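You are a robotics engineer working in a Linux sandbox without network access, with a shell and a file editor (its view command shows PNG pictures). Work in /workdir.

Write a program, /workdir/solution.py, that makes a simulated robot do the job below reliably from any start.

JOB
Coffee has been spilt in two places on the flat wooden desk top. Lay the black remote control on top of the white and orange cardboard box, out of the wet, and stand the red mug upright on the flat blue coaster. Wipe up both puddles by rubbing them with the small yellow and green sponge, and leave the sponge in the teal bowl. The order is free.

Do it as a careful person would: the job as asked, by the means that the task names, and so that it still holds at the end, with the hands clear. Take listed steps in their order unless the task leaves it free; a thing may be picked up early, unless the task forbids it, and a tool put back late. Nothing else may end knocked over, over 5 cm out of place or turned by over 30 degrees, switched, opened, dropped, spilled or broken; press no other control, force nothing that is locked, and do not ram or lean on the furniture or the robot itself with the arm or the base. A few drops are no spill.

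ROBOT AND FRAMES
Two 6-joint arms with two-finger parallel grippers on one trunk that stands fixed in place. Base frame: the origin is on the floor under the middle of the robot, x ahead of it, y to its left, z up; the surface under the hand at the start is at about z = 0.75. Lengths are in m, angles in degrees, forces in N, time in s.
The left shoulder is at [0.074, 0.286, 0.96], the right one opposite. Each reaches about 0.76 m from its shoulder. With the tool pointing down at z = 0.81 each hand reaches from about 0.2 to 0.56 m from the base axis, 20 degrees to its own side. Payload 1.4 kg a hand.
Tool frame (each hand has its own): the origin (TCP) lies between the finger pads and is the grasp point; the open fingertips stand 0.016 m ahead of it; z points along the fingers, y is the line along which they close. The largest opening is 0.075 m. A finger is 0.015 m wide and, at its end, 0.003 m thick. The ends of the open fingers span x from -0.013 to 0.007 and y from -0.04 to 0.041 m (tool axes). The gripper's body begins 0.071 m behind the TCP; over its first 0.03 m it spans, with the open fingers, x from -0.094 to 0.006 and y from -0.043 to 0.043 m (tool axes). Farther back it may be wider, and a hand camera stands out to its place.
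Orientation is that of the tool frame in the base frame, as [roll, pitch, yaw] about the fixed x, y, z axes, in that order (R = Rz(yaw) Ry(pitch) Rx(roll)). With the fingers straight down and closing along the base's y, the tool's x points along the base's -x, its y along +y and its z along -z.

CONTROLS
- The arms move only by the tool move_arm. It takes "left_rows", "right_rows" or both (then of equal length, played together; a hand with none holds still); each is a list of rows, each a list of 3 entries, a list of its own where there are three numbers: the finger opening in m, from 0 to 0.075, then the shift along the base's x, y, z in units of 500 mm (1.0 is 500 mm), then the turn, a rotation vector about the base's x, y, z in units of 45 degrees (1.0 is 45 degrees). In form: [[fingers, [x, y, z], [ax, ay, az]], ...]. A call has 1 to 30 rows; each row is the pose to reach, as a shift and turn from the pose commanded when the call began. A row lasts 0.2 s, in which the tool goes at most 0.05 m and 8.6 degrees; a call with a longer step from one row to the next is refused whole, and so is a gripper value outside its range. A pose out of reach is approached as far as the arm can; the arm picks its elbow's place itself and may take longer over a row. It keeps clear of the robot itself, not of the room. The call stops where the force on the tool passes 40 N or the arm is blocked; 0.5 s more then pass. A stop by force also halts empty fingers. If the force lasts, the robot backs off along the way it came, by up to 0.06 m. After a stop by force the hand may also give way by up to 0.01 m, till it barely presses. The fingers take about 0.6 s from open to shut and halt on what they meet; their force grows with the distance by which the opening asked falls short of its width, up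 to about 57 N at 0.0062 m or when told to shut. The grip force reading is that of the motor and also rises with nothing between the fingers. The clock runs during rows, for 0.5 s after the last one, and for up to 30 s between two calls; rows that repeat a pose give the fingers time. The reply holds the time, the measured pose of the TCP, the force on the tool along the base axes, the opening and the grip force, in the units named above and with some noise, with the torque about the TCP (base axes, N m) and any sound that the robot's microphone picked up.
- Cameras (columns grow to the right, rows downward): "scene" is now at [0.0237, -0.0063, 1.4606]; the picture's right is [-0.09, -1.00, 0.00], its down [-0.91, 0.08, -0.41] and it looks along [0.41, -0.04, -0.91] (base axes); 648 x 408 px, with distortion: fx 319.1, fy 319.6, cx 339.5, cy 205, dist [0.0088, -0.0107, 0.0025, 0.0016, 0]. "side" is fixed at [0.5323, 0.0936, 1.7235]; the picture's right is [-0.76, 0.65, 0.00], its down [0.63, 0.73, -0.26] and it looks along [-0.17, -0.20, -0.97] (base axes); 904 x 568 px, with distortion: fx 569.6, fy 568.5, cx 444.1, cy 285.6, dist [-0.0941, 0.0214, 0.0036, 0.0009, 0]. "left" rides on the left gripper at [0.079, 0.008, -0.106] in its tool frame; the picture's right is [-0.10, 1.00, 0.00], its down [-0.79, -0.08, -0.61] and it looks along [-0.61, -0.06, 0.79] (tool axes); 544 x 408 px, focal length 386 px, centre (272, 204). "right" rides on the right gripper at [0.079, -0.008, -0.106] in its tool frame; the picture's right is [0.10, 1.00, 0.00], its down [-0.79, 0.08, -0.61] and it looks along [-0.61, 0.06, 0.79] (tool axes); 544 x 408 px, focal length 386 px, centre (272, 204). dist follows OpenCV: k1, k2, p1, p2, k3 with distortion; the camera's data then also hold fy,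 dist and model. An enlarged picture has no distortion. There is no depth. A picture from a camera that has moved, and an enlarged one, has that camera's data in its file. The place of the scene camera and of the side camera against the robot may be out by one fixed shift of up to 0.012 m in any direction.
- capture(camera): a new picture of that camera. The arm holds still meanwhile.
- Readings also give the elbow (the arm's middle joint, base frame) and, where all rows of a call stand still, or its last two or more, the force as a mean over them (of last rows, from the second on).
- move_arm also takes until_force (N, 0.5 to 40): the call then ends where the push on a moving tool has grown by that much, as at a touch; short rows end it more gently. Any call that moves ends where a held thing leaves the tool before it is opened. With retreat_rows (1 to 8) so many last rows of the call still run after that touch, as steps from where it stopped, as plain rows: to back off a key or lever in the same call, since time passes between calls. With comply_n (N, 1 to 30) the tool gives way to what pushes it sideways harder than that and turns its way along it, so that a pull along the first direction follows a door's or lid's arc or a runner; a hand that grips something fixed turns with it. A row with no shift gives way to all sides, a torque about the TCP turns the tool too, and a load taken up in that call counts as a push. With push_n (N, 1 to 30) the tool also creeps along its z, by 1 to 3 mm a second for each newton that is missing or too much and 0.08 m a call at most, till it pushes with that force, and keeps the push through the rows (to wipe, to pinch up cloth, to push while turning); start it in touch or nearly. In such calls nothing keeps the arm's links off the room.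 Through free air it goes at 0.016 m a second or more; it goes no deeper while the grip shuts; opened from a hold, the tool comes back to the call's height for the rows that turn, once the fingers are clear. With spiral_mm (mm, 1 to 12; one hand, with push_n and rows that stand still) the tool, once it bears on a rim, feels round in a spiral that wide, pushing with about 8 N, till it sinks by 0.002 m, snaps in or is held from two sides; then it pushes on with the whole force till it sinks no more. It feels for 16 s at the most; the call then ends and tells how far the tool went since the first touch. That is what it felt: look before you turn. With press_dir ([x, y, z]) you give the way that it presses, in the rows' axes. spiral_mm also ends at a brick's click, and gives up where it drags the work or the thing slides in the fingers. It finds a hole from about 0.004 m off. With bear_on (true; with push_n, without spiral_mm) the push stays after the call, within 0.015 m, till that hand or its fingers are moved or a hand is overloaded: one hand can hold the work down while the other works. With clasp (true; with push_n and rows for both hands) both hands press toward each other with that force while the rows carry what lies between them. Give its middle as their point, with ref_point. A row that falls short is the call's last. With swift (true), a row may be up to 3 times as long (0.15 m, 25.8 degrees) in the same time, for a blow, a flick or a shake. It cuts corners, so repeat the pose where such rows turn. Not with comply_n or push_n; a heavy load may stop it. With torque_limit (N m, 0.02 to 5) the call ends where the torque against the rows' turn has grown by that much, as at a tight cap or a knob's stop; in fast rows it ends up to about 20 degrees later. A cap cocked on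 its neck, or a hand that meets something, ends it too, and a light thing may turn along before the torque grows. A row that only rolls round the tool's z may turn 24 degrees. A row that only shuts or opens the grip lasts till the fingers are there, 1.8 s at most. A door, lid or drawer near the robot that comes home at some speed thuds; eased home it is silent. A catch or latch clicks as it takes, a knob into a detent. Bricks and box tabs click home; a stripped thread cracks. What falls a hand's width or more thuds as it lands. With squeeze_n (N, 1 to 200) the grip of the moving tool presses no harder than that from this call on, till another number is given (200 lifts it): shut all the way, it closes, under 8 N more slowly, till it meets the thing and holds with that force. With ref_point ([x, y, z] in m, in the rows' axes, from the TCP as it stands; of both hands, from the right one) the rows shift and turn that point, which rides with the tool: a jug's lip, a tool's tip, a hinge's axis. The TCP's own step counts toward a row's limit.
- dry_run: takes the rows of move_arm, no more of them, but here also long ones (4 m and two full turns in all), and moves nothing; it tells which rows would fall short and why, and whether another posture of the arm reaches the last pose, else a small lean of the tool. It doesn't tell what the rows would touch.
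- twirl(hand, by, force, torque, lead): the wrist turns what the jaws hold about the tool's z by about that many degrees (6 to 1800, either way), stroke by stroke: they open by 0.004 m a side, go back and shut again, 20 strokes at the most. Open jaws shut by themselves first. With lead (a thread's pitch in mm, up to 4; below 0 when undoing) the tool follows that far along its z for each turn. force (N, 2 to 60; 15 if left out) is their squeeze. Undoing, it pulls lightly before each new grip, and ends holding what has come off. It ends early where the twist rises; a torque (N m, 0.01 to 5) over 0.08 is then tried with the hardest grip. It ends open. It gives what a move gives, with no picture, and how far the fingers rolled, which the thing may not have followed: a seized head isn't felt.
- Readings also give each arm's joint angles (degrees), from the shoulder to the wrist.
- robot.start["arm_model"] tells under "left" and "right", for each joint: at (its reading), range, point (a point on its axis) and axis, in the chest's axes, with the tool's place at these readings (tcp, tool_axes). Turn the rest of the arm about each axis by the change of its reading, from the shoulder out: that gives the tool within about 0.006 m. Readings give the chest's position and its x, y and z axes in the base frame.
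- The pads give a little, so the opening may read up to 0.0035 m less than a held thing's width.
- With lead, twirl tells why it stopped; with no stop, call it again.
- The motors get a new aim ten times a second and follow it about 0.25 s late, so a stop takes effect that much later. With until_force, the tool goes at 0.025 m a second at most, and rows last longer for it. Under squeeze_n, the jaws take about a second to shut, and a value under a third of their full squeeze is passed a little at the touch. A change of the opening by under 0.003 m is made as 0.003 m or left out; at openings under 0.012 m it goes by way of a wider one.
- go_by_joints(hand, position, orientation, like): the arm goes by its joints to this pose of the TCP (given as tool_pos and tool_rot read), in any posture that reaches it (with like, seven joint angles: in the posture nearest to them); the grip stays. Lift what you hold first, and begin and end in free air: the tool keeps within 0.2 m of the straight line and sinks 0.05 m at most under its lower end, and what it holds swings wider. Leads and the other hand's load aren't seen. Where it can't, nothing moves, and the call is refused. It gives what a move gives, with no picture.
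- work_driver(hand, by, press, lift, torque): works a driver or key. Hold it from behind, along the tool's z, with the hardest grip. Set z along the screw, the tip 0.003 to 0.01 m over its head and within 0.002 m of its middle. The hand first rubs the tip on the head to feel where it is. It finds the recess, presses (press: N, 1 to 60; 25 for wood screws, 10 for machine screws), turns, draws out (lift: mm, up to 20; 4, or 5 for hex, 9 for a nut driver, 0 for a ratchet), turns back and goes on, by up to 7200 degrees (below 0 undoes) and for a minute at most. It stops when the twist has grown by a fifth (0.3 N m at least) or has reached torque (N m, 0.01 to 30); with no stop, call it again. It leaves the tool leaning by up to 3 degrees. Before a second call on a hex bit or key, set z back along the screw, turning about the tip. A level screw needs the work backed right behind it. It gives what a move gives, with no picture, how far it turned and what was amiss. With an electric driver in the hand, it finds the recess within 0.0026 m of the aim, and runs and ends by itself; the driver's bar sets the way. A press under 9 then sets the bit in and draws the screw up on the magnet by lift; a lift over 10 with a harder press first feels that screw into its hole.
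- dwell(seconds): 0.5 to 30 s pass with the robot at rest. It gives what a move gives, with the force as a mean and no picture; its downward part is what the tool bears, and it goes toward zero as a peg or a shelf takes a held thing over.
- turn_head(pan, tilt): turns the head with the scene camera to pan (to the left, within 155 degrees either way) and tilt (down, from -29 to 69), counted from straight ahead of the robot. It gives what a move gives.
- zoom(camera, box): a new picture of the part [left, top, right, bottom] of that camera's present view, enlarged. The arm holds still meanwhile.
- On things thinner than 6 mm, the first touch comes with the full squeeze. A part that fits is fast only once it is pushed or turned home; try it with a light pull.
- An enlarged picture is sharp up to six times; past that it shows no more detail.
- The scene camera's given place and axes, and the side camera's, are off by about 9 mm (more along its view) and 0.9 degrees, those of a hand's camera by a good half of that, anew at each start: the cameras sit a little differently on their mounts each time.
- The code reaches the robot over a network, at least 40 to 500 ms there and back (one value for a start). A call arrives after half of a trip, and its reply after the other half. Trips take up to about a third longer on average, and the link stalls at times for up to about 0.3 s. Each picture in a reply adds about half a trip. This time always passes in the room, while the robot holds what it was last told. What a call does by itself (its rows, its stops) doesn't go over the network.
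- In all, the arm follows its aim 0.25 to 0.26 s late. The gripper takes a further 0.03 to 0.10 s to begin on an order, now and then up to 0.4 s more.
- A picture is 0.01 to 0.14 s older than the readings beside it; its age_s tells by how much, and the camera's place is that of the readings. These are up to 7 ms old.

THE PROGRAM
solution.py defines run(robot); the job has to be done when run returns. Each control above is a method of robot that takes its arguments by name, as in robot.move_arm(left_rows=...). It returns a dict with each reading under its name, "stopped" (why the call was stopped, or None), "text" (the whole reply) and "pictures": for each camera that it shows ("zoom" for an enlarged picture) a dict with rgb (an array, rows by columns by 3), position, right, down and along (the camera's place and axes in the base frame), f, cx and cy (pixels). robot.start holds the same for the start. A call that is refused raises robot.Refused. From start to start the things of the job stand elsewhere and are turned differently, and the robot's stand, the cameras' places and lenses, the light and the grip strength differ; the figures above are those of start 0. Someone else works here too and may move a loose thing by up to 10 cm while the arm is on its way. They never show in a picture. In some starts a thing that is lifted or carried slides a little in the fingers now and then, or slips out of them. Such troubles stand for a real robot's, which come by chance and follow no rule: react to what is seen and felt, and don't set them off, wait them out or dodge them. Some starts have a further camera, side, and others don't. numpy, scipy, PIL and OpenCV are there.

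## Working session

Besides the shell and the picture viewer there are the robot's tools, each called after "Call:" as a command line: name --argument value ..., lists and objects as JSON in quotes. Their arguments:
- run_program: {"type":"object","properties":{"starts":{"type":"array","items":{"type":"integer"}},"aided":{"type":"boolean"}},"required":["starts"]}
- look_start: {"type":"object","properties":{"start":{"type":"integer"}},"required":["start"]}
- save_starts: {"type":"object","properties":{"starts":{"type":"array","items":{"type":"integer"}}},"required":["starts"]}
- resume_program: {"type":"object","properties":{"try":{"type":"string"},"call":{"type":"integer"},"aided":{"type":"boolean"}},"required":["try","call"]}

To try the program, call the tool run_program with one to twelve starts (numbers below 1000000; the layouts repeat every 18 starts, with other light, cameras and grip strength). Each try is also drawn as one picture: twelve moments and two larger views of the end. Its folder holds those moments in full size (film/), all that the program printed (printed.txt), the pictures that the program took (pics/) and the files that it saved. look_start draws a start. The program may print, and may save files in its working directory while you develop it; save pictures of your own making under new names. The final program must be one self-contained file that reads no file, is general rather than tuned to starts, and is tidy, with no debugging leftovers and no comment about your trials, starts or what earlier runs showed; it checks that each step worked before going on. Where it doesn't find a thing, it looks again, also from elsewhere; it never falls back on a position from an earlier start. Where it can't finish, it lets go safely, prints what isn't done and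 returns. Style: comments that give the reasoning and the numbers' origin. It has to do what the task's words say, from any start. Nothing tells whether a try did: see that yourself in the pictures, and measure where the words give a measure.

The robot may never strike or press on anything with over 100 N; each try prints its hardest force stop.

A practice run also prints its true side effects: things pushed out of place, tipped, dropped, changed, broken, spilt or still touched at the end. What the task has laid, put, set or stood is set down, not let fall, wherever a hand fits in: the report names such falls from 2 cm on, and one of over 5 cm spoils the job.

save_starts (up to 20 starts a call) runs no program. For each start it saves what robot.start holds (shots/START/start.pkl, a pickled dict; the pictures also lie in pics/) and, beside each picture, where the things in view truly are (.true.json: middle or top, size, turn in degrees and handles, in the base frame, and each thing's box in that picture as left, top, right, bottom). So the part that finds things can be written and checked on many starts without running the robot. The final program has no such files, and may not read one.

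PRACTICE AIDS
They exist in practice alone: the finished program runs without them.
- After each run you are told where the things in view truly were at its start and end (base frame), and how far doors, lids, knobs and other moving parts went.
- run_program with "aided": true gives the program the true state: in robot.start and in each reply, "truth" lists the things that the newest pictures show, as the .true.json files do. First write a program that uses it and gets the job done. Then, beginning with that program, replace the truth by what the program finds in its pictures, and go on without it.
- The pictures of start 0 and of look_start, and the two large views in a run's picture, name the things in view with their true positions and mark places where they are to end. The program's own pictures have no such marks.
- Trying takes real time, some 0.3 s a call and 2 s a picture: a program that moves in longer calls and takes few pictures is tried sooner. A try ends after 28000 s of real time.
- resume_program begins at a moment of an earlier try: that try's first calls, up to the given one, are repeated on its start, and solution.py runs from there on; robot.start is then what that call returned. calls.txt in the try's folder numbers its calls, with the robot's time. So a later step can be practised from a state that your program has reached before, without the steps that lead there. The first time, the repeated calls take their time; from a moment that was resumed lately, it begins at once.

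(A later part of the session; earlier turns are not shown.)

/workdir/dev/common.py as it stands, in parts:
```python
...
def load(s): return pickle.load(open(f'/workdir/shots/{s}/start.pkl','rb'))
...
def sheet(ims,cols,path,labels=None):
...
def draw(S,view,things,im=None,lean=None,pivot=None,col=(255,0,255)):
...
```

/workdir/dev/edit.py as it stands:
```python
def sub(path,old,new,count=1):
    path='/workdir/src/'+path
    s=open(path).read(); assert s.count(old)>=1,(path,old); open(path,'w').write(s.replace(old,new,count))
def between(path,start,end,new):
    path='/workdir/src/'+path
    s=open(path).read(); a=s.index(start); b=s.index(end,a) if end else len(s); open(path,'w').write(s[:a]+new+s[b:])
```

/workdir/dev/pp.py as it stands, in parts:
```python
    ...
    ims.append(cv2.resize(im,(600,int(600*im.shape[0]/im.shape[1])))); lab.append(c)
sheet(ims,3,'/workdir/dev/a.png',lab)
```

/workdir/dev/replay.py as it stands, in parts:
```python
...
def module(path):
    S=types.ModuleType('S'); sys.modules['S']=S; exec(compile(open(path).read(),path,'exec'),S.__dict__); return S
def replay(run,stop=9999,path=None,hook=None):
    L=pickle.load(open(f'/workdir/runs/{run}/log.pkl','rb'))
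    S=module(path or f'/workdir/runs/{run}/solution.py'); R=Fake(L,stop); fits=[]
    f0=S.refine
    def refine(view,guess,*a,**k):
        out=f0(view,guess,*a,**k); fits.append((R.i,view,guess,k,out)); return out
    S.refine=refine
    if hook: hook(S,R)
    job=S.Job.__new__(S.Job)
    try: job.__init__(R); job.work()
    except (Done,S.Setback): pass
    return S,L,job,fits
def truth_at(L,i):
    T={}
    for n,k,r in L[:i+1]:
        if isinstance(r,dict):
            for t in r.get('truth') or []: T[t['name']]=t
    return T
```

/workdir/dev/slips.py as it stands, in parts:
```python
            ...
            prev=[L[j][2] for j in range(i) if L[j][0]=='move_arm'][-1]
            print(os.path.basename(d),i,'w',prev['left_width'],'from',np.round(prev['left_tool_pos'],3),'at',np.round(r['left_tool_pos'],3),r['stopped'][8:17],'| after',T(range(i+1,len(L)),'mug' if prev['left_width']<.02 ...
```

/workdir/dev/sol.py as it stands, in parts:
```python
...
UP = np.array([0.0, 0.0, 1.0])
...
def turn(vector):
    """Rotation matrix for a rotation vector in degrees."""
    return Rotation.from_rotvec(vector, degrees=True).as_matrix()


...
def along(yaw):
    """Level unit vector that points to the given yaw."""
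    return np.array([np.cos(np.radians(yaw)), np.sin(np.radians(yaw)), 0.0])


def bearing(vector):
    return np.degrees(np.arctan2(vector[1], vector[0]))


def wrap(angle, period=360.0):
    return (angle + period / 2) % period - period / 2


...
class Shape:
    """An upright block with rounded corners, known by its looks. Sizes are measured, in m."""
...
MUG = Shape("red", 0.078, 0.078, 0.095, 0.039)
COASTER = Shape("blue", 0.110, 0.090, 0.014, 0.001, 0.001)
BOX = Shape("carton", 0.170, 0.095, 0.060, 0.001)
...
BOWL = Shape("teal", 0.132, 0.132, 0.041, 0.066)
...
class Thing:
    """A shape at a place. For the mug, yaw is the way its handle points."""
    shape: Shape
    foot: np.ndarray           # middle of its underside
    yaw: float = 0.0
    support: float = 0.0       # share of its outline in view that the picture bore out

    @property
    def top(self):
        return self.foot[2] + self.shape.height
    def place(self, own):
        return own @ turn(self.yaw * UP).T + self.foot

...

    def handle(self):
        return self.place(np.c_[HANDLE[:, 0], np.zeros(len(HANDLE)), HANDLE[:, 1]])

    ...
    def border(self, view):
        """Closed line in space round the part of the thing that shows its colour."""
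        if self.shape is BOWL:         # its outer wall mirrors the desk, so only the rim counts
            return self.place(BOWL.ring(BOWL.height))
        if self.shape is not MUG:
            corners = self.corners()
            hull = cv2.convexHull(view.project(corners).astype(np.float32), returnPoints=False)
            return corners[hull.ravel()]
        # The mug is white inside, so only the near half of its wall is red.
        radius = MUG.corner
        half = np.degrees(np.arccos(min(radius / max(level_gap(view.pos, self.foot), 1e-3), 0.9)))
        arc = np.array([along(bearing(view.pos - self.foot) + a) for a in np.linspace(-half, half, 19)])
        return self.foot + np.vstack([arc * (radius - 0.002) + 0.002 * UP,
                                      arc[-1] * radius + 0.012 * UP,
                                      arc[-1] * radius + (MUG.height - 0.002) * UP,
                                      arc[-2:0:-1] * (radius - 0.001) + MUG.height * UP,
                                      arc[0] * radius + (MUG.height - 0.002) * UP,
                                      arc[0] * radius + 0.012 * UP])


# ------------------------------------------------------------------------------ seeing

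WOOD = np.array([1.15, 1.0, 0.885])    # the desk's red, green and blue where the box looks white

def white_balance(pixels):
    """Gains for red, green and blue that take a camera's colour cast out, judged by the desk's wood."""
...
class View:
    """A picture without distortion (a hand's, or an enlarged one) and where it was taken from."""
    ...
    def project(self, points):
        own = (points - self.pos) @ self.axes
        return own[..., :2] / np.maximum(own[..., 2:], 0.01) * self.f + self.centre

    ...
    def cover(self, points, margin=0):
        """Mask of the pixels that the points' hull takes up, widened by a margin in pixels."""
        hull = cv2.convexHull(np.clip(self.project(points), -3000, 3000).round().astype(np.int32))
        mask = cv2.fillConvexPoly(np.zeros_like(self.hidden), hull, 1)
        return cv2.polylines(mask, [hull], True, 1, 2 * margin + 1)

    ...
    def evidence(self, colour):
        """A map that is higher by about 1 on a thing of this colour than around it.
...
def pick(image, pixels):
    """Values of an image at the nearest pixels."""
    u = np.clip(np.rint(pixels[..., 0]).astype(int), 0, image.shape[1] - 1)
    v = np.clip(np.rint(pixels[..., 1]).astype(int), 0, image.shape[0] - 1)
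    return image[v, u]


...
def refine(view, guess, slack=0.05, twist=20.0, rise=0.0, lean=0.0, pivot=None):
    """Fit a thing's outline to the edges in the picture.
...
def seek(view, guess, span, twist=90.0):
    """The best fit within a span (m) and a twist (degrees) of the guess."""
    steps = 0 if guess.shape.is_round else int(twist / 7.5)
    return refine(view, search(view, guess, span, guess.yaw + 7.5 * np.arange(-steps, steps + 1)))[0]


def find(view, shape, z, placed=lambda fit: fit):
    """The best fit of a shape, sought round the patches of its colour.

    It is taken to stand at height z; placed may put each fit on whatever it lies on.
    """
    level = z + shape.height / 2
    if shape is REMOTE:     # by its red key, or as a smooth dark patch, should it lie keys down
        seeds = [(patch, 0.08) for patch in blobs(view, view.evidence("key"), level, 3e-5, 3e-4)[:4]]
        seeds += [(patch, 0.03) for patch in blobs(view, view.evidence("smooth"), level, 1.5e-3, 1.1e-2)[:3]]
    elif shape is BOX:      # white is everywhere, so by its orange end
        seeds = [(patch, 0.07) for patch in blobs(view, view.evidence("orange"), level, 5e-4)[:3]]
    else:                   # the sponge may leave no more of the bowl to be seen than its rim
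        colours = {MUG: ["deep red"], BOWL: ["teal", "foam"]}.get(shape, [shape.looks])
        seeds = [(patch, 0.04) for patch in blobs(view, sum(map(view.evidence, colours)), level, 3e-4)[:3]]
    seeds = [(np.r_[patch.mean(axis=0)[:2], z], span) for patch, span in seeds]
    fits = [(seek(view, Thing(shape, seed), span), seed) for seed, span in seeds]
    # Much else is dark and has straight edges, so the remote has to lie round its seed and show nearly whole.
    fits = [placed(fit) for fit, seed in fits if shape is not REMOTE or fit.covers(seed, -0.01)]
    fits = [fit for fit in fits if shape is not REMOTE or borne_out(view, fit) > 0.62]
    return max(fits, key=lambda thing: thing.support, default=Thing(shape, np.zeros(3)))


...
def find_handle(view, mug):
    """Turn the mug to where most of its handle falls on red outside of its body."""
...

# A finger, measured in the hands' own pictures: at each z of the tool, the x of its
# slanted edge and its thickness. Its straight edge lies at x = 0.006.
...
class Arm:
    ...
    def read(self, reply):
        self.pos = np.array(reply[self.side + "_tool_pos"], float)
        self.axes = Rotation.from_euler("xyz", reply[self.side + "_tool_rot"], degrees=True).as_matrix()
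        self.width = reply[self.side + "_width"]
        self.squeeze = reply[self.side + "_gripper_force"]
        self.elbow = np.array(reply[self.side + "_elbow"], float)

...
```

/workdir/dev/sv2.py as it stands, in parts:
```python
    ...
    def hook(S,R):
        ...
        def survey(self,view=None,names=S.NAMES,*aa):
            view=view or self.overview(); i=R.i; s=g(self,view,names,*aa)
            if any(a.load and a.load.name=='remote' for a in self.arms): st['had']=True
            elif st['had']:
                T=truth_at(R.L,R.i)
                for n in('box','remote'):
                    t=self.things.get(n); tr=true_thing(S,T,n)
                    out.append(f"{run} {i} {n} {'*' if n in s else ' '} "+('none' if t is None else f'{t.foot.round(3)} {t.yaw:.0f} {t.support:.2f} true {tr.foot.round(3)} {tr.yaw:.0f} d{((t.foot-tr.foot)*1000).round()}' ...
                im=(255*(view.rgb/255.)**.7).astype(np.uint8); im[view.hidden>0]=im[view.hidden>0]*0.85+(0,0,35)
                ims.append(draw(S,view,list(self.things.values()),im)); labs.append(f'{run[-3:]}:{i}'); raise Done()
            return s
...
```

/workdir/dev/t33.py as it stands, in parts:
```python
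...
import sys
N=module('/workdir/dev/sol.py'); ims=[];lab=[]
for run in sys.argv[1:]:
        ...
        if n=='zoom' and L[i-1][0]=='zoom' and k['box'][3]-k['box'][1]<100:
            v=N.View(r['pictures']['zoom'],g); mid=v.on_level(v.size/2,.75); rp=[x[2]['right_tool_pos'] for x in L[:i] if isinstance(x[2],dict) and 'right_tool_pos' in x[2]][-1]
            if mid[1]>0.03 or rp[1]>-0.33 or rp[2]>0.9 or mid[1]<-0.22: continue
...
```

Call:
run_program --starts '[414,415,416,418,420,421]' --aided true

```text
start 414: the program ran to its end; ended at 56 s after 44 calls; force stops 0; side effects: red mug tipped; sponge was laid on the spill, not wiped over it; picture: runs/026_start414/film.png
truly, at the start (base frame, m): remote control middle [0.49, -0.05, 0.76], turned -90.0 degrees; thermal box middle [0.48, 0.12, 0.783], turned -90.0 degrees; mug middle [0.349, 0.097, 0.8], turned -83.0 degrees; printed coaster middle [0.625, 0.105, 0.76], turned 37.0 degrees; sponge middle [0.354, -0.278, 0.766]; food bowl middle [0.508, -0.328, 0.771], turned -167.0 degrees; remote control dimmer key middle [0.485, -0.059, 0.771], slid to -0.0 (shut 0.0, open 0.002); remote control brighter key middle [0.51, -0.041, 0.771], slid to -0.0 (shut 0.0, open 0.002); remote control input key middle [0.535, -0.059, 0.771], slid to -0.0 (shut 0.0, open 0.002); remote control power key middle [0.558, -0.041, 0.771], slid to -0.0 (shut 0.0, open 0.002); lower boom arm middle [0.65, -0.456, 1.029], turned to -0.0 degrees (shut -25.0, open 20.0); leather wallet middle [0.663, -0.137, 0.757]; black keyboard mute key middle [0.45, 0.322, 0.774], slid to -0.0 (shut 0.0, open 0.004); upper boom arm middle [0.648, -0.168, 1.251], turned to -0.0 degrees (shut -20.0, open 45.0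); boom swivel middle [0.65, -0.465, 0.806], turned to -0.0 degrees (shut -20.0, open 75.0); black keyboard number pad enter key middle [0.469, 0.322, 0.774], slid to -0.0 (shut 0.0, open 0.004)
truly, at the end (base frame, m): remote control middle [0.49, -0.05, 0.76], turned -90.0 degrees; thermal box middle [0.48, 0.12, 0.783], turned -90.0 degrees; mug middle [0.246, 0.078, 0.78], turned -104.0 degrees; printed coaster middle [0.625, 0.105, 0.76], turned 37.0 degrees; sponge middle [0.354, -0.278, 0.766]; food bowl middle [0.508, -0.328, 0.771], turned -167.0 degrees; gamepad right stick middle [0.352, 0.448, 0.799], turned to -0.0 degrees (shut -20.0, open 20.0); gamepad left stick middle [0.343, 0.491, 0.799], turned to -0.0 degrees (shut -20.0, open 20.0); gamepad two key middle [0.375, 0.424, 0.79], slid to -0.0 (shut 0.0, open 0.002); gamepad pause key middle [0.374, 0.475, 0.791], slid to -0.0 (shut 0.0, open 0.002); gamepad one key middle [0.38, 0.439, 0.79], slid to -0.0 (shut 0.0, open 0.002); gamepad middle [0.341, 0.469, 0.773], turned -78.0 degrees; gamepad cross key middle [0.36, 0.518, 0.791], slid to -0.0 (shut 0.0, open 0.002); black keyboard right ctrl key middle [0.447, 0.436, 0.774], slid to -0.0 (shut 0.0, open 0.004); black keyboard fn key middle [0.447, 0.455, 0.774], slid to -0.0 (shut 0.0, open 0.004); black keyboard left key middle [0.448, 0.417, 0.774], slid to -0.0 (shut 0.0, open 0.004)
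truly, parts that move: remote control dimmer key slides from 0 (shut) to 2 (open) mm: -0 at the start, -0 to -0 on the way, -0 at the end; remote control brighter key slides from 0 (shut) to 2 (open) mm: -0 at the start, -0 to -0 on the way, -0 at the end; remote control input key slides from 0 (shut) to 2 (open) mm: -0 at the start, -0 to -0 on the way, -0 at the end; remote control power key slides from 0 (shut) to 2 (open) mm: -0 at the start, -0 to -0 on the way, -0 at the end; lower boom arm turns from -25 (shut) to 20 (open) degrees: -0 at the start, -0 to -0 on the way, -0 at the end; black keyboard mute key slides from 0 (shut) to 4 (open) mm: -0 at the start, -0 to -0 on the way, -0 at the end; upper boom arm turns from -20 (shut) to 45 (open) degrees: -0 at the start, -0 to -0 on the way, -0 at the end; boom swivel turns from -20 (shut) to 75 (open) degrees: -0 at the start, -0 to -0 on the way, -0 at the end
toppled toward 155 [0.246, 0.078, 0.78] -104.0 89 tilt 0
no way to right -194

start 415: the program ran to its end; ended at 172 s after 134 calls; force stops 0; side effects: sponge was laid on the spill, not wiped over it; picture: runs/026_start415/film.png
truly, at the start (base frame, m): remote control middle [0.44, -0.015, 0.76], turned -88.0 degrees; thermal box middle [0.459, 0.183, 0.783], turned -71.0 degrees; mug middle [0.312, 0.164, 0.8], turned -5.0 degrees; printed coaster middle [0.606, 0.127, 0.76], turned -2.0 degrees; sponge middle [0.287, -0.198, 0.766]; food bowl middle [0.503, -0.259, 0.771], turned -8.0 degrees; remote control dimmer key middle [0.435, -0.024, 0.771], slid to -0.0 (shut 0.0, open 0.002); remote control brighter key middle [0.46, -0.005, 0.771], slid to -0.0 (shut 0.0, open 0.002); remote control input key middle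 [0.485, -0.022, 0.771], slid to -0.0 (shut 0.0, open 0.002); remote control power key middle [0.508, -0.003, 0.771], slid to -0.0 (shut 0.0, open 0.002); black keyboard mute key middle [0.4, 0.372, 0.774], slid to -0.0 (shut 0.0, open 0.004); black keyboard number pad enter key middle [0.419, 0.372, 0.774], slid to -0.0 (shut 0.0, open 0.004); black keyboard calc key middle [0.438, 0.373, 0.774], slid to -0.0 (shut 0.0, open 0.004); black keyboard number pad dot key middle [0.4, 0.391, 0.774], slid to -0.0 (shut 0.0, open 0.004); black keyboard number pad three key middle [0.419, 0.391, 0.774], slid to -0.0 (shut 0.0, open 0.004); black keyboard plus key middle [0.457, 0.373, 0.774], slid to -0.0 (shut 0.0, open 0.004)
truly, at the end (base frame, m): remote control middle [0.44, -0.015, 0.76], turned -88.0 degrees; thermal box middle [0.464, 0.185, 0.783], turned -74.0 degrees; mug middle [0.343, 0.126, 0.8], turned -39.0 degrees; printed coaster middle [0.606, 0.127, 0.76], turned -2.0 degrees; sponge middle [0.287, -0.198, 0.766]; food bowl middle [0.503, -0.259, 0.771], turned -8.0 degrees; gamepad right stick middle [0.302, 0.498, 0.799], turned to -0.0 degrees (shut -20.0, open 20.0); gamepad left stick middle [0.293, 0.541, 0.799], turned to -0.0 degrees (shut -20.0, open 20.0); gamepad pause key middle [0.324, 0.525, 0.791], slid to -0.0 (shut 0.0, open 0.002); gamepad middle [0.291, 0.519, 0.773], turned -78.0 degrees; gamepad cross key middle [0.31, 0.568, 0.791], slid to -0.0 (shut 0.0, open 0.002); black keyboard right key middle [0.399, 0.429, 0.774], slid to -0.0 (shut 0.0, open 0.004); black keyboard down key middle [0.398, 0.448, 0.774], slid to -0.0 (shut 0.0, open 0.004); black keyboard number pad zero key middle [0.399, 0.41, 0.774], slid to -0.0 (shut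 0.0, open 0.004); black keyboard left key middle [0.398, 0.467, 0.774], slid to -0.0 (shut 0.0, open 0.004); black keyboard number pad dot key middle [0.4, 0.391, 0.774], slid to -0.0 (shut 0.0, open 0.004)
truly, parts that move: remote control dimmer key slides from 0 (shut) to 2 (open) mm: -0 at the start, -0 to -0 on the way, -0 at the end; remote control brighter key slides from 0 (shut) to 2 (open) mm: -0 at the start, -0 to -0 on the way, -0 at the end; remote control input key slides from 0 (shut) to 2 (open) mm: -0 at the start, -0 to -0 on the way, -0 at the end; remote control power key slides from 0 (shut) to 2 (open) mm: -0 at the start, -0 to -0 on the way, -0 at the end; black keyboard mute key slides from 0 (shut) to 4 (open) mm: -0 at the start, -0 to -0 on the way, -0 at the end; black keyboard number pad enter key slides from 0 (shut) to 4 (open) mm: -0 at the start, -0 to -0 on the way, -0 at the end; black keyboard calc key slides from 0 (shut) to 4 (open) mm: -0 at the start, -0 to -0 on the way, -0 at the end; black keyboard number pad dot key slides from 0 (shut) to 4 (open) mm: -0 at the start, -0 to -0 on the way, -0 at the end
toppled toward -93 [0.344, 0.092, 0.784] 32.0 89 tilt -20
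  RIGHTED -58 tilt 0 [0.317, 0.154, 0.8] -16.0 0
toppled toward 98 [0.341, 0.228, 0.791] -21.0 89 tilt -20
  RIGHTED 69 tilt -20 [0.323, 0.152, 0.8] -2.0 0
toppled toward -98 [0.338, 0.058, 0.783] 2.0 90 tilt -20
  RIGHTED -88 tilt 0 [0.343, 0.126, 0.8] -39.0 0

start 416: the program ran to its end; ended at 68 s after 45 calls; force stops 0; side effects: red mug tipped; sponge was laid on the spill, not wiped over it; picture: runs/026_start416/film.png
truly, at the start (base frame, m): remote control middle [0.49, 0.0, 0.76], turned -90.0 degrees; thermal box middle [0.472, 0.179, 0.783], turned -83.0 degrees; mug middle [0.334, 0.122, 0.8], turned -166.0 degrees; printed coaster middle [0.624, 0.186, 0.76], turned -41.0 degrees; sponge middle [0.318, -0.17, 0.766]; food bowl middle [0.461, -0.339, 0.771], turned -92.0 degrees; remote control dimmer key middle [0.485, -0.009, 0.771], slid to -0.0 (shut 0.0, open 0.002); remote control brighter key middle [0.51, 0.009, 0.771], slid to -0.0 (shut 0.0, open 0.002); remote control input key middle [0.535, -0.009, 0.771], slid to -0.0 (shut 0.0, open 0.002); remote control power key middle [0.558, 0.009, 0.771], slid to -0.0 (shut 0.0, open 0.002); black keyboard mute key middle [0.45, 0.372, 0.774], slid to -0.0 (shut 0.0, open 0.004); black keyboard number pad enter key middle [0.469, 0.372, 0.774], slid to -0.0 (shut 0.0, open 0.004); black keyboard number pad dot key middle [0.45, 0.391, 0.774], slid to -0.0 (shut 0.0, open 0.004); leather wallet middle [0.663, -0.087, 0.757]; black keyboard calc key middle [0.488, 0.373, 0.774], slid to -0.0 (shut 0.0, open 0.004); black keyboard number pad three key middle [0.469, 0.391, 0.774], slid to -0.0 (shut 0.0, open 0.004)
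truly, at the end (base frame, m): remote control middle [0.49, 0.0, 0.76], turned -90.0 degrees; thermal box middle [0.472, 0.179, 0.783], turned -83.0 degrees; mug middle [0.267, 0.166, 0.782], turned -120.0 degrees; printed coaster middle [0.624, 0.186, 0.76], turned -41.0 degrees; sponge middle [0.318, -0.17, 0.766]; food bowl middle [0.461, -0.339, 0.771], turned -92.0 degrees; gamepad right stick middle [0.352, 0.498, 0.799], turned to 0.0 degrees (shut -20.0, open 20.0); gamepad left stick middle [0.343, 0.541, 0.799], turned to 0.0 degrees (shut -20.0, open 20.0); gamepad two key middle [0.375, 0.474, 0.79], slid to -0.0 (shut 0.0, open 0.002); gamepad pause key middle [0.374, 0.525, 0.791], slid to -0.0 (shut 0.0, open 0.002); gamepad middle [0.341, 0.519, 0.773], turned -78.0 degrees; gamepad cross key middle [0.36, 0.568, 0.791], slid to -0.0 (shut 0.0, open 0.002); black keyboard down key middle [0.448, 0.448, 0.774], slid to -0.0 (shut 0.0, open 0.004); black keyboard right key middle [0.449, 0.429, 0.774], slid to -0.0 (shut 0.0, open 0.004); black keyboard left key middle [0.448, 0.467, 0.774], slid to -0.0 (shut 0.0, open 0.004); black keyboard number pad zero key middle [0.449, 0.41, 0.774], slid to -0.0 (shut 0.0, open 0.004)
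truly, parts that move: remote control dimmer key slides from 0 (shut) to 2 (open) mm: -0 at the start, -0 to -0 on the way, -0 at the end; remote control brighter key slides from 0 (shut) to 2 (open) mm: -0 at the start, -0 to -0 on the way, -0 at the end; remote control input key slides from 0 (shut) to 2 (open) mm: -0 at the start, -0 to -0 on the way, -0 at the end; remote control power key slides from 0 (shut) to 2 (open) mm: -0 at the start, -0 to -0 on the way, -0 at the end; black keyboard mute key slides from 0 (shut) to 4 (open) mm: -0 at the start, -0 to -0 on the way, -0 at the end; black keyboard number pad enter key slides from 0 (shut) to 4 (open) mm: -0 at the start, -0 to -0 on the way, -0 at the end; black keyboard number pad dot key slides from 0 (shut) to 4 (open) mm: -0 at the start, -0 to -0 on the way, -0 at the end; black keyboard calc key slides from 0 (shut) to 4 (open) mm: -0 at the start, -0 to -0 on the way, -0 at the end
toppled toward 119 [0.267, 0.166, 0.782] -120.0 91 tilt -10
no way to right -210

start 418: the program ran to its end; ended at 41 s after 27 calls; force stops 0; side effects: sponge was laid on the spill, not wiped over it; picture: runs/026_start418/film.png
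truly, at the start (base frame, m): remote control middle [0.494, -0.061, 0.76], turned -83.0 degrees; thermal box middle [0.413, 0.202, 0.783], turned -159.0 degrees; mug middle [0.452, 0.04, 0.8], turned 170.0 degrees; printed coaster middle [0.614, 0.077, 0.76], turned -5.0 degrees; sponge middle [0.351, -0.214, 0.766]; food bowl middle [0.445, -0.358, 0.771], turned -81.0 degrees; remote control dimmer key middle [0.49, -0.071, 0.771], slid to -0.0 (shut 0.0, open 0.002); remote control brighter key middle [0.513, -0.05, 0.771], slid to -0.0 (shut 0.0, open 0.002); remote control input key middle [0.54, -0.065, 0.771], slid to -0.0 (shut 0.0, open 0.002); remote control power key middle [0.561, -0.044, 0.771], slid to -0.0 (shut 0.0, open 0.002); black keyboard mute key middle [0.45, 0.322, 0.774], slid to -0.0 (shut 0.0, open 0.004); black keyboard number pad enter key middle [0.469, 0.322, 0.774], slid to -0.0 (shut 0.0, open 0.004); black keyboard number pad dot key middle [0.45, 0.341, 0.774], slid to -0.0 (shut 0.0, open 0.004); black keyboard calc key middle [0.488, 0.323, 0.774], slid to -0.0 (shut 0.0, open 0.004); black keyboard number pad three key middle [0.469, 0.341, 0.774], slid to -0.0 (shut 0.0, open 0.004); black keyboard number pad zero key middle [0.449, 0.36, 0.774], slid to -0.0 (shut 0.0, open 0.004)
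truly, at the end (base frame, m): remote control middle [0.494, -0.061, 0.76], turned -83.0 degrees; thermal box middle [0.413, 0.202, 0.783], turned -159.0 degrees; mug middle [0.452, 0.04, 0.8], turned 170.0 degrees; printed coaster middle [0.614, 0.077, 0.76], turned -5.0 degrees; sponge middle [0.351, -0.214, 0.766]; food bowl middle [0.445, -0.358, 0.771], turned -81.0 degrees; gamepad right stick middle [0.352, 0.448, 0.799], turned to 0.0 degrees (shut -20.0, open 20.0); gamepad left stick middle [0.343, 0.491, 0.799], turned to 0.0 degrees (shut -20.0, open 20.0); gamepad two key middle [0.375, 0.424, 0.79], slid to -0.0 (shut 0.0, open 0.002); gamepad pause key middle [0.374, 0.475, 0.791], slid to -0.0 (shut 0.0, open 0.002); gamepad one key middle [0.38, 0.439, 0.79], slid to -0.0 (shut 0.0, open 0.002); gamepad middle [0.341, 0.469, 0.773], turned -78.0 degrees; gamepad cross key middle [0.36, 0.518, 0.791], slid to -0.0 (shut 0.0, open 0.002); black keyboard right ctrl key middle [0.447, 0.436, 0.774], slid to -0.0 (shut 0.0, open 0.004); black keyboard fn key middle [0.447, 0.455, 0.774], slid to -0.0 (shut 0.0, open 0.004); black keyboard left key middle [0.448, 0.417, 0.774], slid to -0.0 (shut 0.0, open 0.004)
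truly, parts that move: remote control dimmer key slides from 0 (shut) to 2 (open) mm: -0 at the start, -0 to -0 on the way, -0 at the end; remote control brighter key slides from 0 (shut) to 2 (open) mm: -0 at the start, -0 to -0 on the way, -0 at the end; remote control input key slides from 0 (shut) to 2 (open) mm: -0 at the start, -0 to -0 on the way, -0 at the end; remote control power key slides from 0 (shut) to 2 (open) mm: -0 at the start, -0 to -0 on the way, -0 at the end; black keyboard mute key slides from 0 (shut) to 4 (open) mm: -0 at the start, -0 to -0 on the way, -0 at the end; black keyboard number pad enter key slides from 0 (shut) to 4 (open) mm: -0 at the start, -0 to -0 on the way, -0 at the end; black keyboard number pad dot key slides from 0 (shut) to 4 (open) mm: -0 at the start, -0 to -0 on the way, -0 at the end; black keyboard calc key slides from 0 (shut) to 4 (open) mm: -0 at the start, -0 to -0 on the way, -0 at the end
no way to topple

start 420: the program ran to its end; ended at 114 s after 66 calls; force stops 0; side effects: sponge was laid on the spill, not wiped over it; picture: runs/026_start420/film.png
truly, at the start (base frame, m): remote control middle [0.515, -0.05, 0.76], turned 92.0 degrees; thermal box middle [0.48, 0.12, 0.783], turned -90.0 degrees; mug middle [0.335, 0.176, 0.8], turned 140.0 degrees; printed coaster middle [0.597, 0.146, 0.76], turned 81.0 degrees; sponge middle [0.34, -0.21, 0.766]; food bowl middle [0.481, -0.315, 0.771], turned 23.0 degrees; remote control power key middle [0.447, -0.062, 0.771], slid to -0.0 (shut 0.0, open 0.002); remote control input key middle [0.47, -0.043, 0.771], slid to -0.0 (shut 0.0, open 0.002); remote control brighter key middle [0.495, -0.06, 0.771], slid to -0.0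 (shut 0.0, open 0.002); remote control dimmer key middle [0.52, -0.041, 0.771], slid to -0.0 (shut 0.0, open 0.002); black keyboard mute key middle [0.45, 0.322, 0.774], slid to -0.0 (shut 0.0, open 0.004); black keyboard number pad enter key middle [0.469, 0.322, 0.774], slid to -0.0 (shut 0.0, open 0.004); black keyboard number pad dot key middle [0.45, 0.341, 0.774], slid to -0.0 (shut 0.0, open 0.004); black keyboard number pad three key middle [0.469, 0.341, 0.774], slid to -0.0 (shut 0.0, open 0.004); black keyboard calc key middle [0.488, 0.323, 0.774], slid to -0.0 (shut 0.0, open 0.004); black keyboard number pad zero key middle [0.449, 0.36, 0.774], slid to -0.0 (shut 0.0, open 0.004)
truly, at the end (base frame, m): remote control middle [0.515, -0.05, 0.76], turned 92.0 degrees; thermal box middle [0.48, 0.12, 0.783], turned -90.0 degrees; mug middle [0.266, 0.171, 0.799], turned -150.0 degrees; printed coaster middle [0.597, 0.146, 0.76], turned 81.0 degrees; sponge middle [0.34, -0.21, 0.766]; food bowl middle [0.481, -0.315, 0.771], turned 23.0 degrees; gamepad right stick middle [0.352, 0.448, 0.799], turned to -0.0 degrees (shut -20.0, open 20.0); gamepad left stick middle [0.343, 0.491, 0.799], turned to -0.0 degrees (shut -20.0, open 20.0); gamepad two key middle [0.375, 0.424, 0.79], slid to -0.0 (shut 0.0, open 0.002); gamepad pause key middle [0.374, 0.475, 0.791], slid to -0.0 (shut 0.0, open 0.002); gamepad middle [0.341, 0.469, 0.773], turned -78.0 degrees; gamepad cross key middle [0.36, 0.518, 0.791], slid to -0.0 (shut 0.0, open 0.002); black keyboard right ctrl key middle [0.447, 0.436, 0.774], slid to -0.0 (shut 0.0, open 0.004); black keyboard left key middle [0.448, 0.417, 0.774], slid to -0.0 (shut 0.0, open 0.004); black keyboard fn key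 middle [0.447, 0.455, 0.774], slid to -0.0 (shut 0.0, open 0.004); black keyboard down key middle [0.448, 0.398, 0.774], slid to -0.0 (shut 0.0, open 0.004)
truly, parts that move: remote control power key slides from 0 (shut) to 2 (open) mm: -0 at the start, -0 to -0 on the way, -0 at the end; remote control input key slides from 0 (shut) to 2 (open) mm: -0 at the start, -0 to -0 on the way, -0 at the end; remote control brighter key slides from 0 (shut) to 2 (open) mm: -0 at the start, -0 to -0 on the way, -0 at the end; remote control dimmer key slides from 0 (shut) to 2 (open) mm: -0 at the start, -0 to -0 on the way, -0 at the end; black keyboard mute key slides from 0 (shut) to 4 (open) mm: -0 at the start, -0 to -0 on the way, -0 at the end; black keyboard number pad enter key slides from 0 (shut) to 4 (open) mm: -0 at the start, -0 to -0 on the way, -0 at the end; black keyboard number pad dot key slides from 0 (shut) to 4 (open) mm: -0 at the start, -0 to -0 on the way, -0 at the end; black keyboard number pad three key slides from 0 (shut) to 4 (open) mm: -0 at the start, -0 to -0 on the way, -0 at the end
toppled toward -88 [0.249, 0.109, 0.778] 158.0 89 tilt 45
  RIGHTED 248 tilt 0 [0.266, 0.171, 0.799] -150.0 4
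no way to topple

start 421: the program ran to its end; ended at 36 s after 27 calls; force stops 0; side effects: sponge was laid on the spill, not wiped over it; picture: runs/026_start421/film.png
truly, at the start (base frame, m): remote control middle [0.455, -0.005, 0.76], turned -83.0 degrees; thermal box middle [0.43, 0.17, 0.783], turned -90.0 degrees; mug middle [0.326, 0.126, 0.8], turned 87.0 degrees; printed coaster middle [0.574, 0.204, 0.76], turned 116.0 degrees; sponge middle [0.288, -0.182, 0.766]; food bowl middle [0.482, -0.246, 0.771], turned 88.0 degrees; remote control dimmer key middle [0.451, -0.015, 0.771], slid to -0.0 (shut 0.0, open 0.002); remote control brighter key middle [0.474, 0.006, 0.771], slid to -0.0 (shut 0.0, open 0.002); remote control input key middle [0.501, -0.009, 0.771], slid to -0.0 (shut 0.0, open 0.002); remote control power key middle [0.521, 0.012, 0.771], slid to -0.0 (shut 0.0, open 0.002); black keyboard mute key middle [0.4, 0.372, 0.774], slid to -0.0 (shut 0.0, open 0.004); black keyboard number pad enter key middle [0.419, 0.372, 0.774], slid to -0.0 (shut 0.0, open 0.004); black keyboard number pad dot key middle [0.4, 0.391, 0.774], slid to -0.0 (shut 0.0, open 0.004); black keyboard calc key middle [0.438, 0.373, 0.774], slid to -0.0 (shut 0.0, open 0.004); black keyboard number pad three key middle [0.419, 0.391, 0.774], slid to -0.0 (shut 0.0, open 0.004); black keyboard plus key middle [0.457, 0.373, 0.774], slid to -0.0 (shut 0.0, open 0.004)
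truly, at the end (base frame, m): remote control middle [0.455, -0.005, 0.76], turned -83.0 degrees; thermal box middle [0.43, 0.17, 0.783], turned -90.0 degrees; mug middle [0.326, 0.126, 0.8], turned 87.0 degrees; printed coaster middle [0.574, 0.204, 0.76], turned 116.0 degrees; sponge middle [0.288, -0.182, 0.766]; food bowl middle [0.482, -0.246, 0.771], turned 88.0 degrees; gamepad right stick middle [0.302, 0.498, 0.799], turned to 0.0 degrees (shut -20.0, open 20.0); gamepad left stick middle [0.293, 0.541, 0.799], turned to 0.0 degrees (shut -20.0, open 20.0); gamepad pause key middle [0.324, 0.525, 0.791], slid to -0.0 (shut 0.0, open 0.002); gamepad middle [0.291, 0.519, 0.773], turned -78.0 degrees; gamepad cross key middle [0.31, 0.568, 0.791], slid to -0.0 (shut 0.0, open 0.002); black keyboard right key middle [0.399, 0.429, 0.774], slid to -0.0 (shut 0.0, open 0.004); black keyboard number pad zero key middle [0.399, 0.41, 0.774], slid to -0.0 (shut 0.0, open 0.004); black keyboard down key middle [0.398, 0.448, 0.774], slid to -0.0 (shut 0.0, open 0.004); black keyboard number pad dot key middle [0.4, 0.391, 0.774], slid to -0.0 (shut 0.0, open 0.004); black keyboard left key middle [0.398, 0.467, 0.774], slid to -0.0 (shut 0.0, open 0.004)
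truly, parts that move: remote control dimmer key slides from 0 (shut) to 2 (open) mm: -0 at the start, -0 to -0 on the way, -0 at the end; remote control brighter key slides from 0 (shut) to 2 (open) mm: -0 at the start, -0 to -0 on the way, -0 at the end; remote control input key slides from 0 (shut) to 2 (open) mm: -0 at the start, -0 to -0 on the way, -0 at the end; remote control power key slides from 0 (shut) to 2 (open) mm: -0 at the start, -0 to -0 on the way, -0 at the end; black keyboard mute key slides from 0 (shut) to 4 (open) mm: -0 at the start, -0 to -0 on the way, -0 at the end; black keyboard number pad enter key slides from 0 (shut) to 4 (open) mm: -0 at the start, -0 to -0 on the way, -0 at the end; black keyboard number pad dot key slides from 0 (shut) to 4 (open) mm: -0 at the start, -0 to -0 on the way, -0 at the end; black keyboard calc key slides from 0 (shut) to 4 (open) mm: -0 at the start, -0 to -0 on the way, -0 at the end
no way to topple
```

```bash
cd /workdir; cat > /tmp/e.py <<'EOF'
import sys; sys.path.insert(0,'/workdir/dev')
from edit import *
sub('b_vision.py','''COASTER = Shape(''','''FALLEN_MUG = Shape("red", 0.095, 0.078, 0.078, 0.001)
COASTER = Shape(''')
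sub('b_vision.py','''For the mug, yaw is the way its handle points."""''','''For the mug, yaw is the way its handle points; once it has fallen, its opening."""''')
sub('b_vision.py','''    def handle(self):
''','''    def mug_frame(self):
        """The middle of the mug's foot and the mug's own axes, whether it stands or lies."""
        if self.shape is MUG:
            return self.foot, turn(self.yaw * UP)
        return self.place(np.array([-MUG.height / 2, 0.0, MUG.corner])), turn(self.yaw * UP) @ turn([0, 90, 0])

    def handle(self):
''')
between('b_vision.py','        if self.shape is not MUG:\n            corners','\n\n# ------------------------------------------------------------------------------ seeing',
'''        if self.shape not in (MUG, FALLEN_MUG):
            corners = self.corners()
            hull = cv2.convexHull(view.project(corners).astype(np.float32), returnPoints=False)
            return corners[hull.ravel()]
        # The mug is white inside and underneath, so only the near half of its wall is red.
        foot, axes = self.mug_frame()
        radius, eye = MUG.corner, (view.pos - foot) @ axes
        half = np.degrees(np.arccos(min(radius / max(np.hypot(eye[0], eye[1]), 1e-3), 0.9)))
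        arc = np.array([along(bearing(eye) + a) for a in np.linspace(-half, half, 19)])
        return foot + np.vstack([arc * (radius - 0.002) + 0.002 * UP,
                                 arc[-1] * radius + 0.012 * UP,
                                 arc[-1] * radius + (MUG.height - 0.002) * UP,
                                 arc[-2:0:-1] * (radius - 0.001) + MUG.height * UP,
                                 arc[0] * radius + (MUG.height - 0.002) * UP,
                                 arc[0] * radius + 0.012 * UP]) @ axes.T
''')
sub('b_vision.py','''colours = {MUG: ["deep red"], BOWL''','''colours = {MUG: ["deep red"], FALLEN_MUG: ["deep red"], BOWL''')
s=open('/workdir/src/b_vision.py').read()
s+='''

def find_opening(view, mug):
    """Turn a fallen mug end for end if need be: its handle sits nearer to the rim, and a red ring runs round its foot."""
    red = cv2.GaussianBlur(view.evidence("red"), (0, 0), 1.0)
    wall = cv2.fillPoly(np.zeros_like(view.hidden), [view.project(mug.border(view)).round().astype(np.int32)], 1)

    def score(end):
        foot, axes = end.mug_frame()
        handles = np.array([Thing(MUG, np.zeros(3), roll).handle() for roll in range(0, 360, 6)])
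        ring = np.broadcast_to(MUG.ring(0.001, 0.003)[::3], (len(handles), 12, 3))
        pixels = view.project(foot + np.concatenate([handles, ring], axis=1) @ axes.T)
        return ((pick(red, pixels) - 0.5) * (pick(wall, pixels) == 0)).sum(axis=1).max()

    return max((mug, replace(mug, yaw=mug.yaw + 180)), key=score)
'''
open('/workdir/src/b_vision.py','w').write(s)
EOF
python3 /tmp/e.py; bash dev/mk.sh; cat > dev/t42.py <<'EOF'
"""fallen-mug fits in the head's overviews of logged runs"""
from replay import *
import io,contextlib
S=module('/workdir/dev/sol.py'); ims=[];labs=[]
for run in sys.argv[1:]:
    L=pickle.load(open(f'/workdir/runs/{run}/log.pkl','rb')); seen=set()
    whole=[S.View(r['pictures']['scene']) for n,k,r in L if n=='capture' and k['camera']=='scene']
    gains=S.white_balance(whole[0].rgb[whole[0].cover(np.array([(x,y,.75) for x in(.3,.75) for y in(-.25,.1)]))>0]) if whole else (1,1,1)
    box=None
    for i,(n,k,r) in enumerate(L):
        if n!='zoom': continue
        box=box or k['box']
        if k['box']!=box or min(r['left_tool_pos'][2],r['right_tool_pos'][2])<.97: continue
        t=truth_at(L,i)['mug']; key=tuple(t['centre'])
        if key in seen: continue
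        seen.add(key); v=S.View(r['pictures']['zoom'],gains)
        up=S.refine(v,S.find_handle(v,S.find(v,S.MUG,S.MAT_Z)))[0]; f=S.find(v,S.FALLEN_MUG,S.MAT_Z); out=''
        if t['tilt']>60:
            f=S.find_opening(v,f)
            c,hd=np.array(t['centre']),np.array(t['handles'][0]); a=S.along(t['yaw'])
            phi=t['yaw']+90*np.sign((hd-c)@S.along(t['yaw']+90)); c=c-0.019/0.053*((hd-c)@a)*a
            out=f'FALLEN d{((f.foot-c)[:2]*1000).round()} dyaw {S.wrap(f.yaw-phi):.0f}'
            im=draw(S,v,[f]); q=v.project(f.place(np.array([.06,0,.039]))); cv2.circle(im,tuple(q.astype(int)),4,(0,255,0),-1)
            m=v.project(f.foot+.04*S.UP).astype(int); im=np.pad(im,((80,80),(80,80),(0,0)))[m[1]:m[1]+160,m[0]:m[0]+160]; ims.append(cv2.resize(im,(320,320))); labs.append(f'{run[-3:]}:{i}')
        print(run,i,'up %.2f fallen %.2f'%(up.support,f.support),out)
if ims: sheet(ims,4,'/workdir/dev/a.png',labs)
EOF
cd dev; python3 t42.py 025_start396 008_start3 026_start414 026_start415 026_start416 026_start420; grep -v "024_start306" /tmp/t22b.txt | cut -c1-150
```

```text
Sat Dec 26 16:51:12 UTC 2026
024_start300 20 surveys
024_start308 76 parked miss set() changed {'mug': 18} bad {}
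024_start308 160 parked miss set() changed {'remote': 14} bad {}
024_start308 25 surveys
024_start313 12  miss {'coaster', 'box'} changed {'mug': 67} bad {}
024_start313 51 parked miss set() changed {'mug': 25} bad {}
024_start313 89 parked miss set() changed {'mug': 17} bad {}
024_start313 128 parked miss set() changed {'mug': 12} bad {}
024_start313 30 surveys
019_start204 49 parked miss set() changed {'mug': 17} bad {}
019_start204 90 parked miss set() changed {'remote': 27} bad {}
019_start204 18 surveys
019_start211 109 parked miss set() changed {'remote': 41} bad {'remote': [-12, 23, 0]}
019_start211 110 parked miss {'mug', 'coaster', 'box', 'bowl', 'sponge', 'wallet'} changed {'remote': 25} bad {}
019_start211 21 surveysTraceback (most recent call last):
  File "/workdir/dev/t42.py", line 13, in <module>
    if k['box']!=box or min(r['left_tool_pos'][2],r['right_tool_pos'][2])<.97: continue
                            ~^^^^^^^^^^^^^^^^^
KeyError: 'left_tool_pos'
```

```bash
cd /workdir/dev; sed -i "s/        if n!='zoom': continue/        if 'left_tool_pos' in r if isinstance(r,dict) else False: z=min(r['left_tool_pos'][2],r['right_tool_pos'][2])\n        if n!='zoom': continue/; s/min(r\['left_tool_pos'\]\[2\],r\['right_tool_pos'\]\[2\])<.97/z<.97/" t42.py; python3 t42.py 025_start396 008_start3 026_start414 026_start415 026_start416 026_start420
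```

```text
025_start396 9 up 0.67 fallen 0.31 
025_start396 30 up 0.35 fallen 0.57 FALLEN d[-0. -3.] dyaw -0
025_start396 176 up 0.34 fallen 0.62 FALLEN d[-1. -1.] dyaw 178
025_start396 329 up 0.42 fallen 0.70 FALLEN d[1. 0.] dyaw 178
008_start3 7 up 0.71 fallen 0.28 
008_start3 35 up 0.25 fallen 0.57 FALLEN d[ 4. 15.] dyaw -4
026_start414 9 up 0.68 fallen 0.31 
026_start414 43 up 0.32 fallen 0.65 FALLEN d[ 15. -21.] dyaw -0
026_start415 9 up 0.73 fallen 0.33 
026_start415 44 up 0.36 fallen 0.56 FALLEN d[ 2. -5.] dyaw 180
026_start415 63 up 0.75 fallen 0.38 
026_start415 81 up 0.30 fallen 0.47 FALLEN d[ 5. -9.] dyaw 180
026_start415 100 up 0.71 fallen 0.32 
026_start415 118 up 0.41 fallen 0.61 FALLEN d[  4. -10.] dyaw -1
026_start415 137 up 0.69 fallen 0.39 
026_start416 9 up 0.61 fallen 0.29 
026_start416 44 up 0.42 fallen 0.56 FALLEN d[-3.  5.] dyaw 0
026_start420 9 up 0.59 fallen 0.31 
026_start420 45 up 0.39 fallen 0.89 FALLEN d[-9.  9.] dyaw -2
026_start420 66 up 0.65 fallen 0.28 
```

View /workdir/dev/a.png

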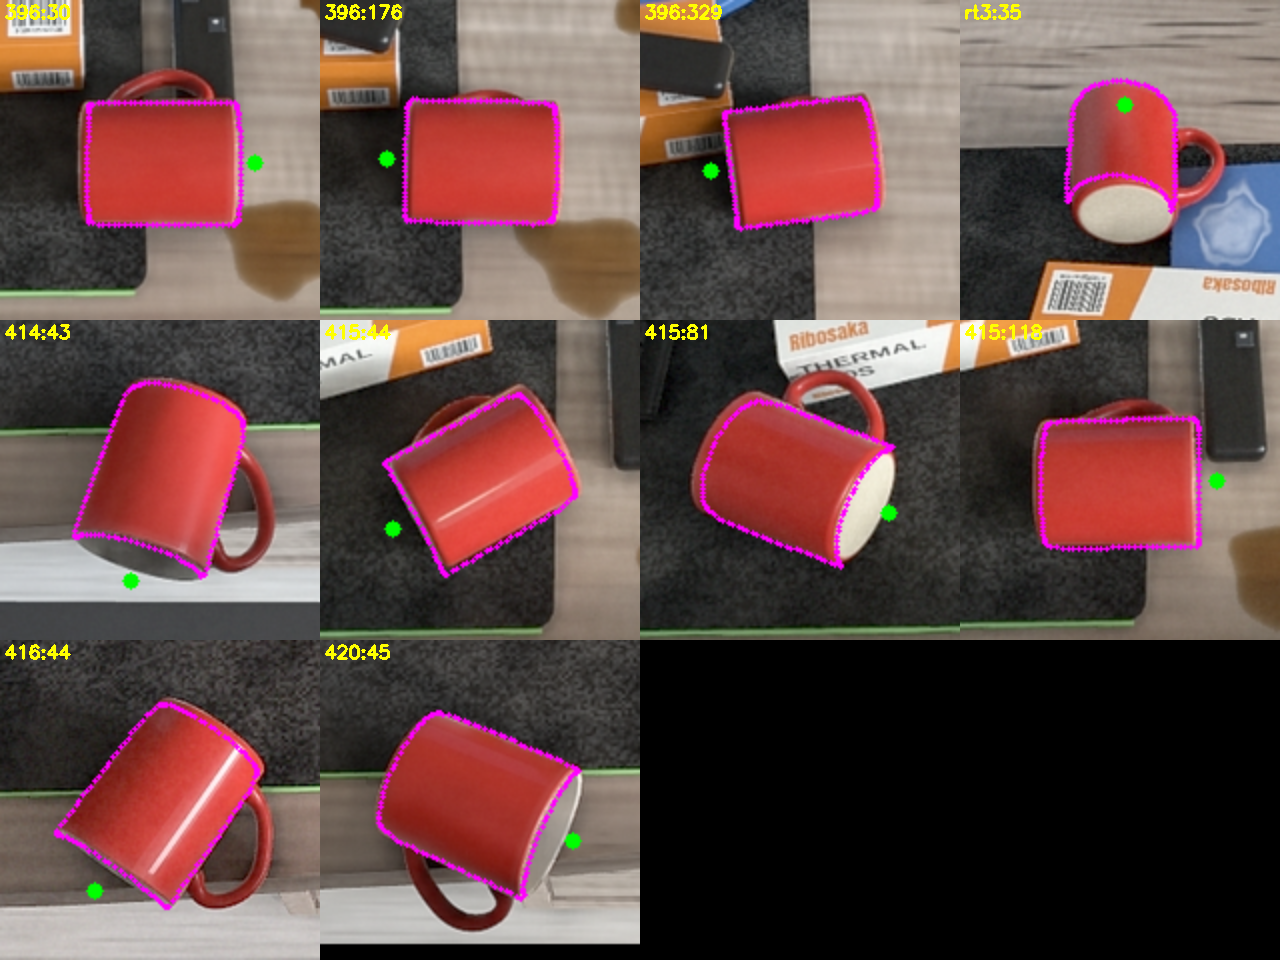

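```bash
cd /workdir/dev; cat > t43.py <<'EOF'
from replay import *
ims=[];labs=[]
for run in sys.argv[1:]:
    L=pickle.load(open(f'/workdir/runs/{run}/log.pkl','rb'))
    for i,(n,k,r) in enumerate(L):
        if n=='note' and r[0]=='fallen':
            im=L[i-1][2]['pictures']['zoom']['rgb']; h,w=im.shape[:2]; ims.append(cv2.resize(im[h//2-140:h//2+140,w//2-140:w//2+140],(420,420))); labs.append(f'{run[-3:]}:{i}')
sheet(ims,3,'/workdir/dev/a.png',labs)
EOF
python3 t43.py 026_start414 026_start415 026_start416 026_start420
```

```text
(no output)
```

View /workdir/dev/a.png

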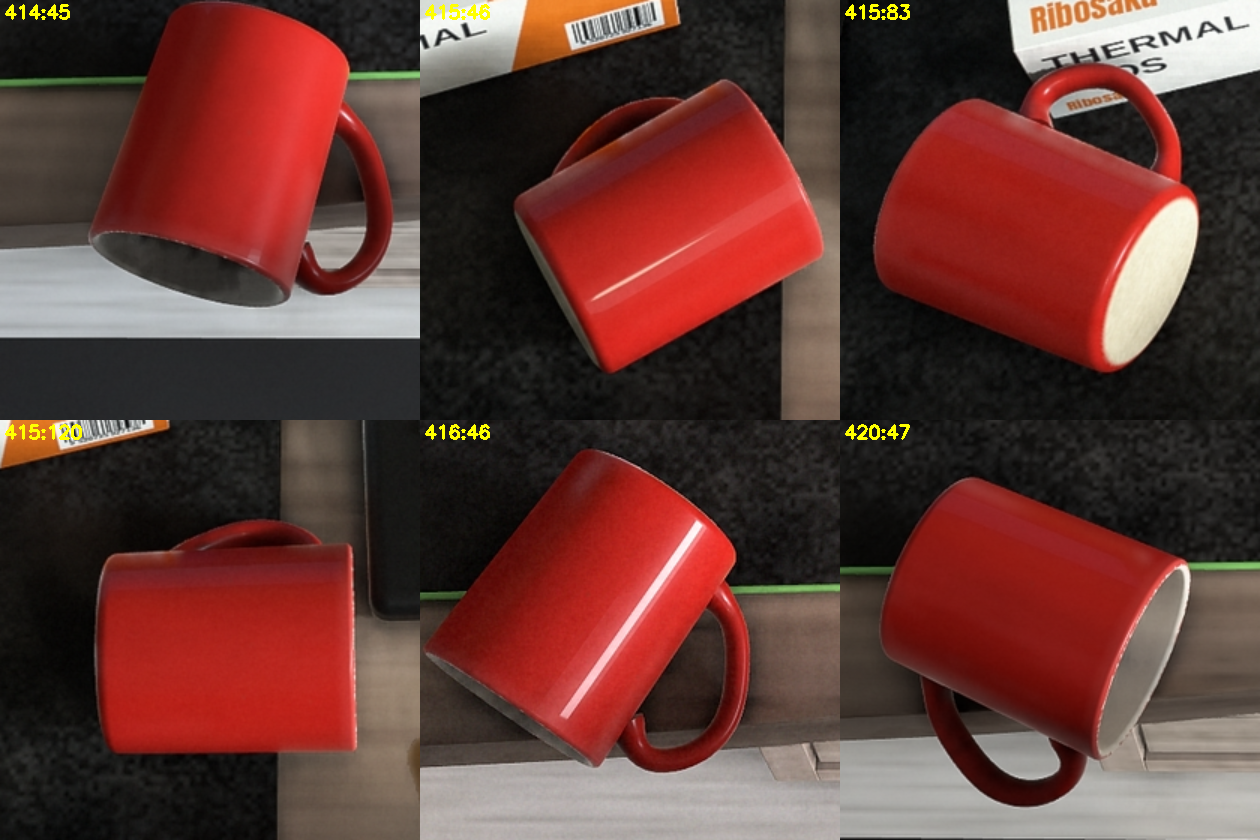

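```bash
cd /workdir/dev; cat > t44.py <<'EOF'
from replay import *
S=module('/workdir/dev/sol.py'); ims=[];labs=[]
for run in sys.argv[1:]:
    L=pickle.load(open(f'/workdir/runs/{run}/log.pkl','rb'))
    for i,(n,k,r) in enumerate(L):
        if n=='note' and r[0]=='fallen':
            t=r[1]; v=S.View(L[i-1][2]['pictures']['zoom']); c,hd=np.array(t['centre']),np.array(t['handles'][0]); a=S.along(t['yaw'])
            phi=t['yaw']+90*np.sign((hd-c)@S.along(t['yaw']+90)); mid=c-0.019/0.053*((hd-c)@a*a+(hd-c)[2]*S.UP)
            f=S.seek(v,S.Thing(S.FALLEN_MUG,np.r_[mid[:2],.753],phi),.024,0); f=S.refine(v,f,rise=.02)[0]
            foot,ax=f.mug_frame(); out=(hd-c)-((hd-c)@S.along(phi))*S.along(phi); out/=np.linalg.norm(out)
            R,Z=np.meshgrid(np.arange(-.05,.09,.0004),np.arange(.105,-.01,-.0004))
            px=v.project(foot+R[...,None]*out+Z[...,None]*ax[:,2]).astype(np.float32); im=cv2.remap(v.rgb,px[...,0],px[...,1],cv2.INTER_LINEAR)
            for rr,zz in list(S.HANDLE)+[(.039,0),(-.039,0),(.039,.095),(-.039,.095)]: cv2.circle(im,(int((rr+.05)/.0004),int((.105-zz)/.0004)),2,(0,255,0),-1)
            ims.append(im); labs.append(f'{run[-3:]}:{i}'); print(run,i,f.foot.round(3),round(f.support,2),'roll',np.degrees(np.arcsin(out[2])).round())
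sheet(ims,3,'/workdir/dev/a.png',labs)
EOF
python3 t44.py 026_start414 026_start415 026_start416 026_start420
```

```text
026_start414 45 [0.262 0.071 0.773] 0.92 roll -28.0
026_start415 46 [0.325 0.076 0.776] 0.82 roll -27.0
026_start415 83 [0.318 0.217 0.783] 0.74 roll -1.0
026_start415 120 [0.321 0.05  0.768] 0.83 roll -25.0
026_start416 46 [0.267 0.176 0.778] 0.94 roll -28.0
026_start420 47 [0.252 0.113 0.762] 0.94 roll -37.0
```

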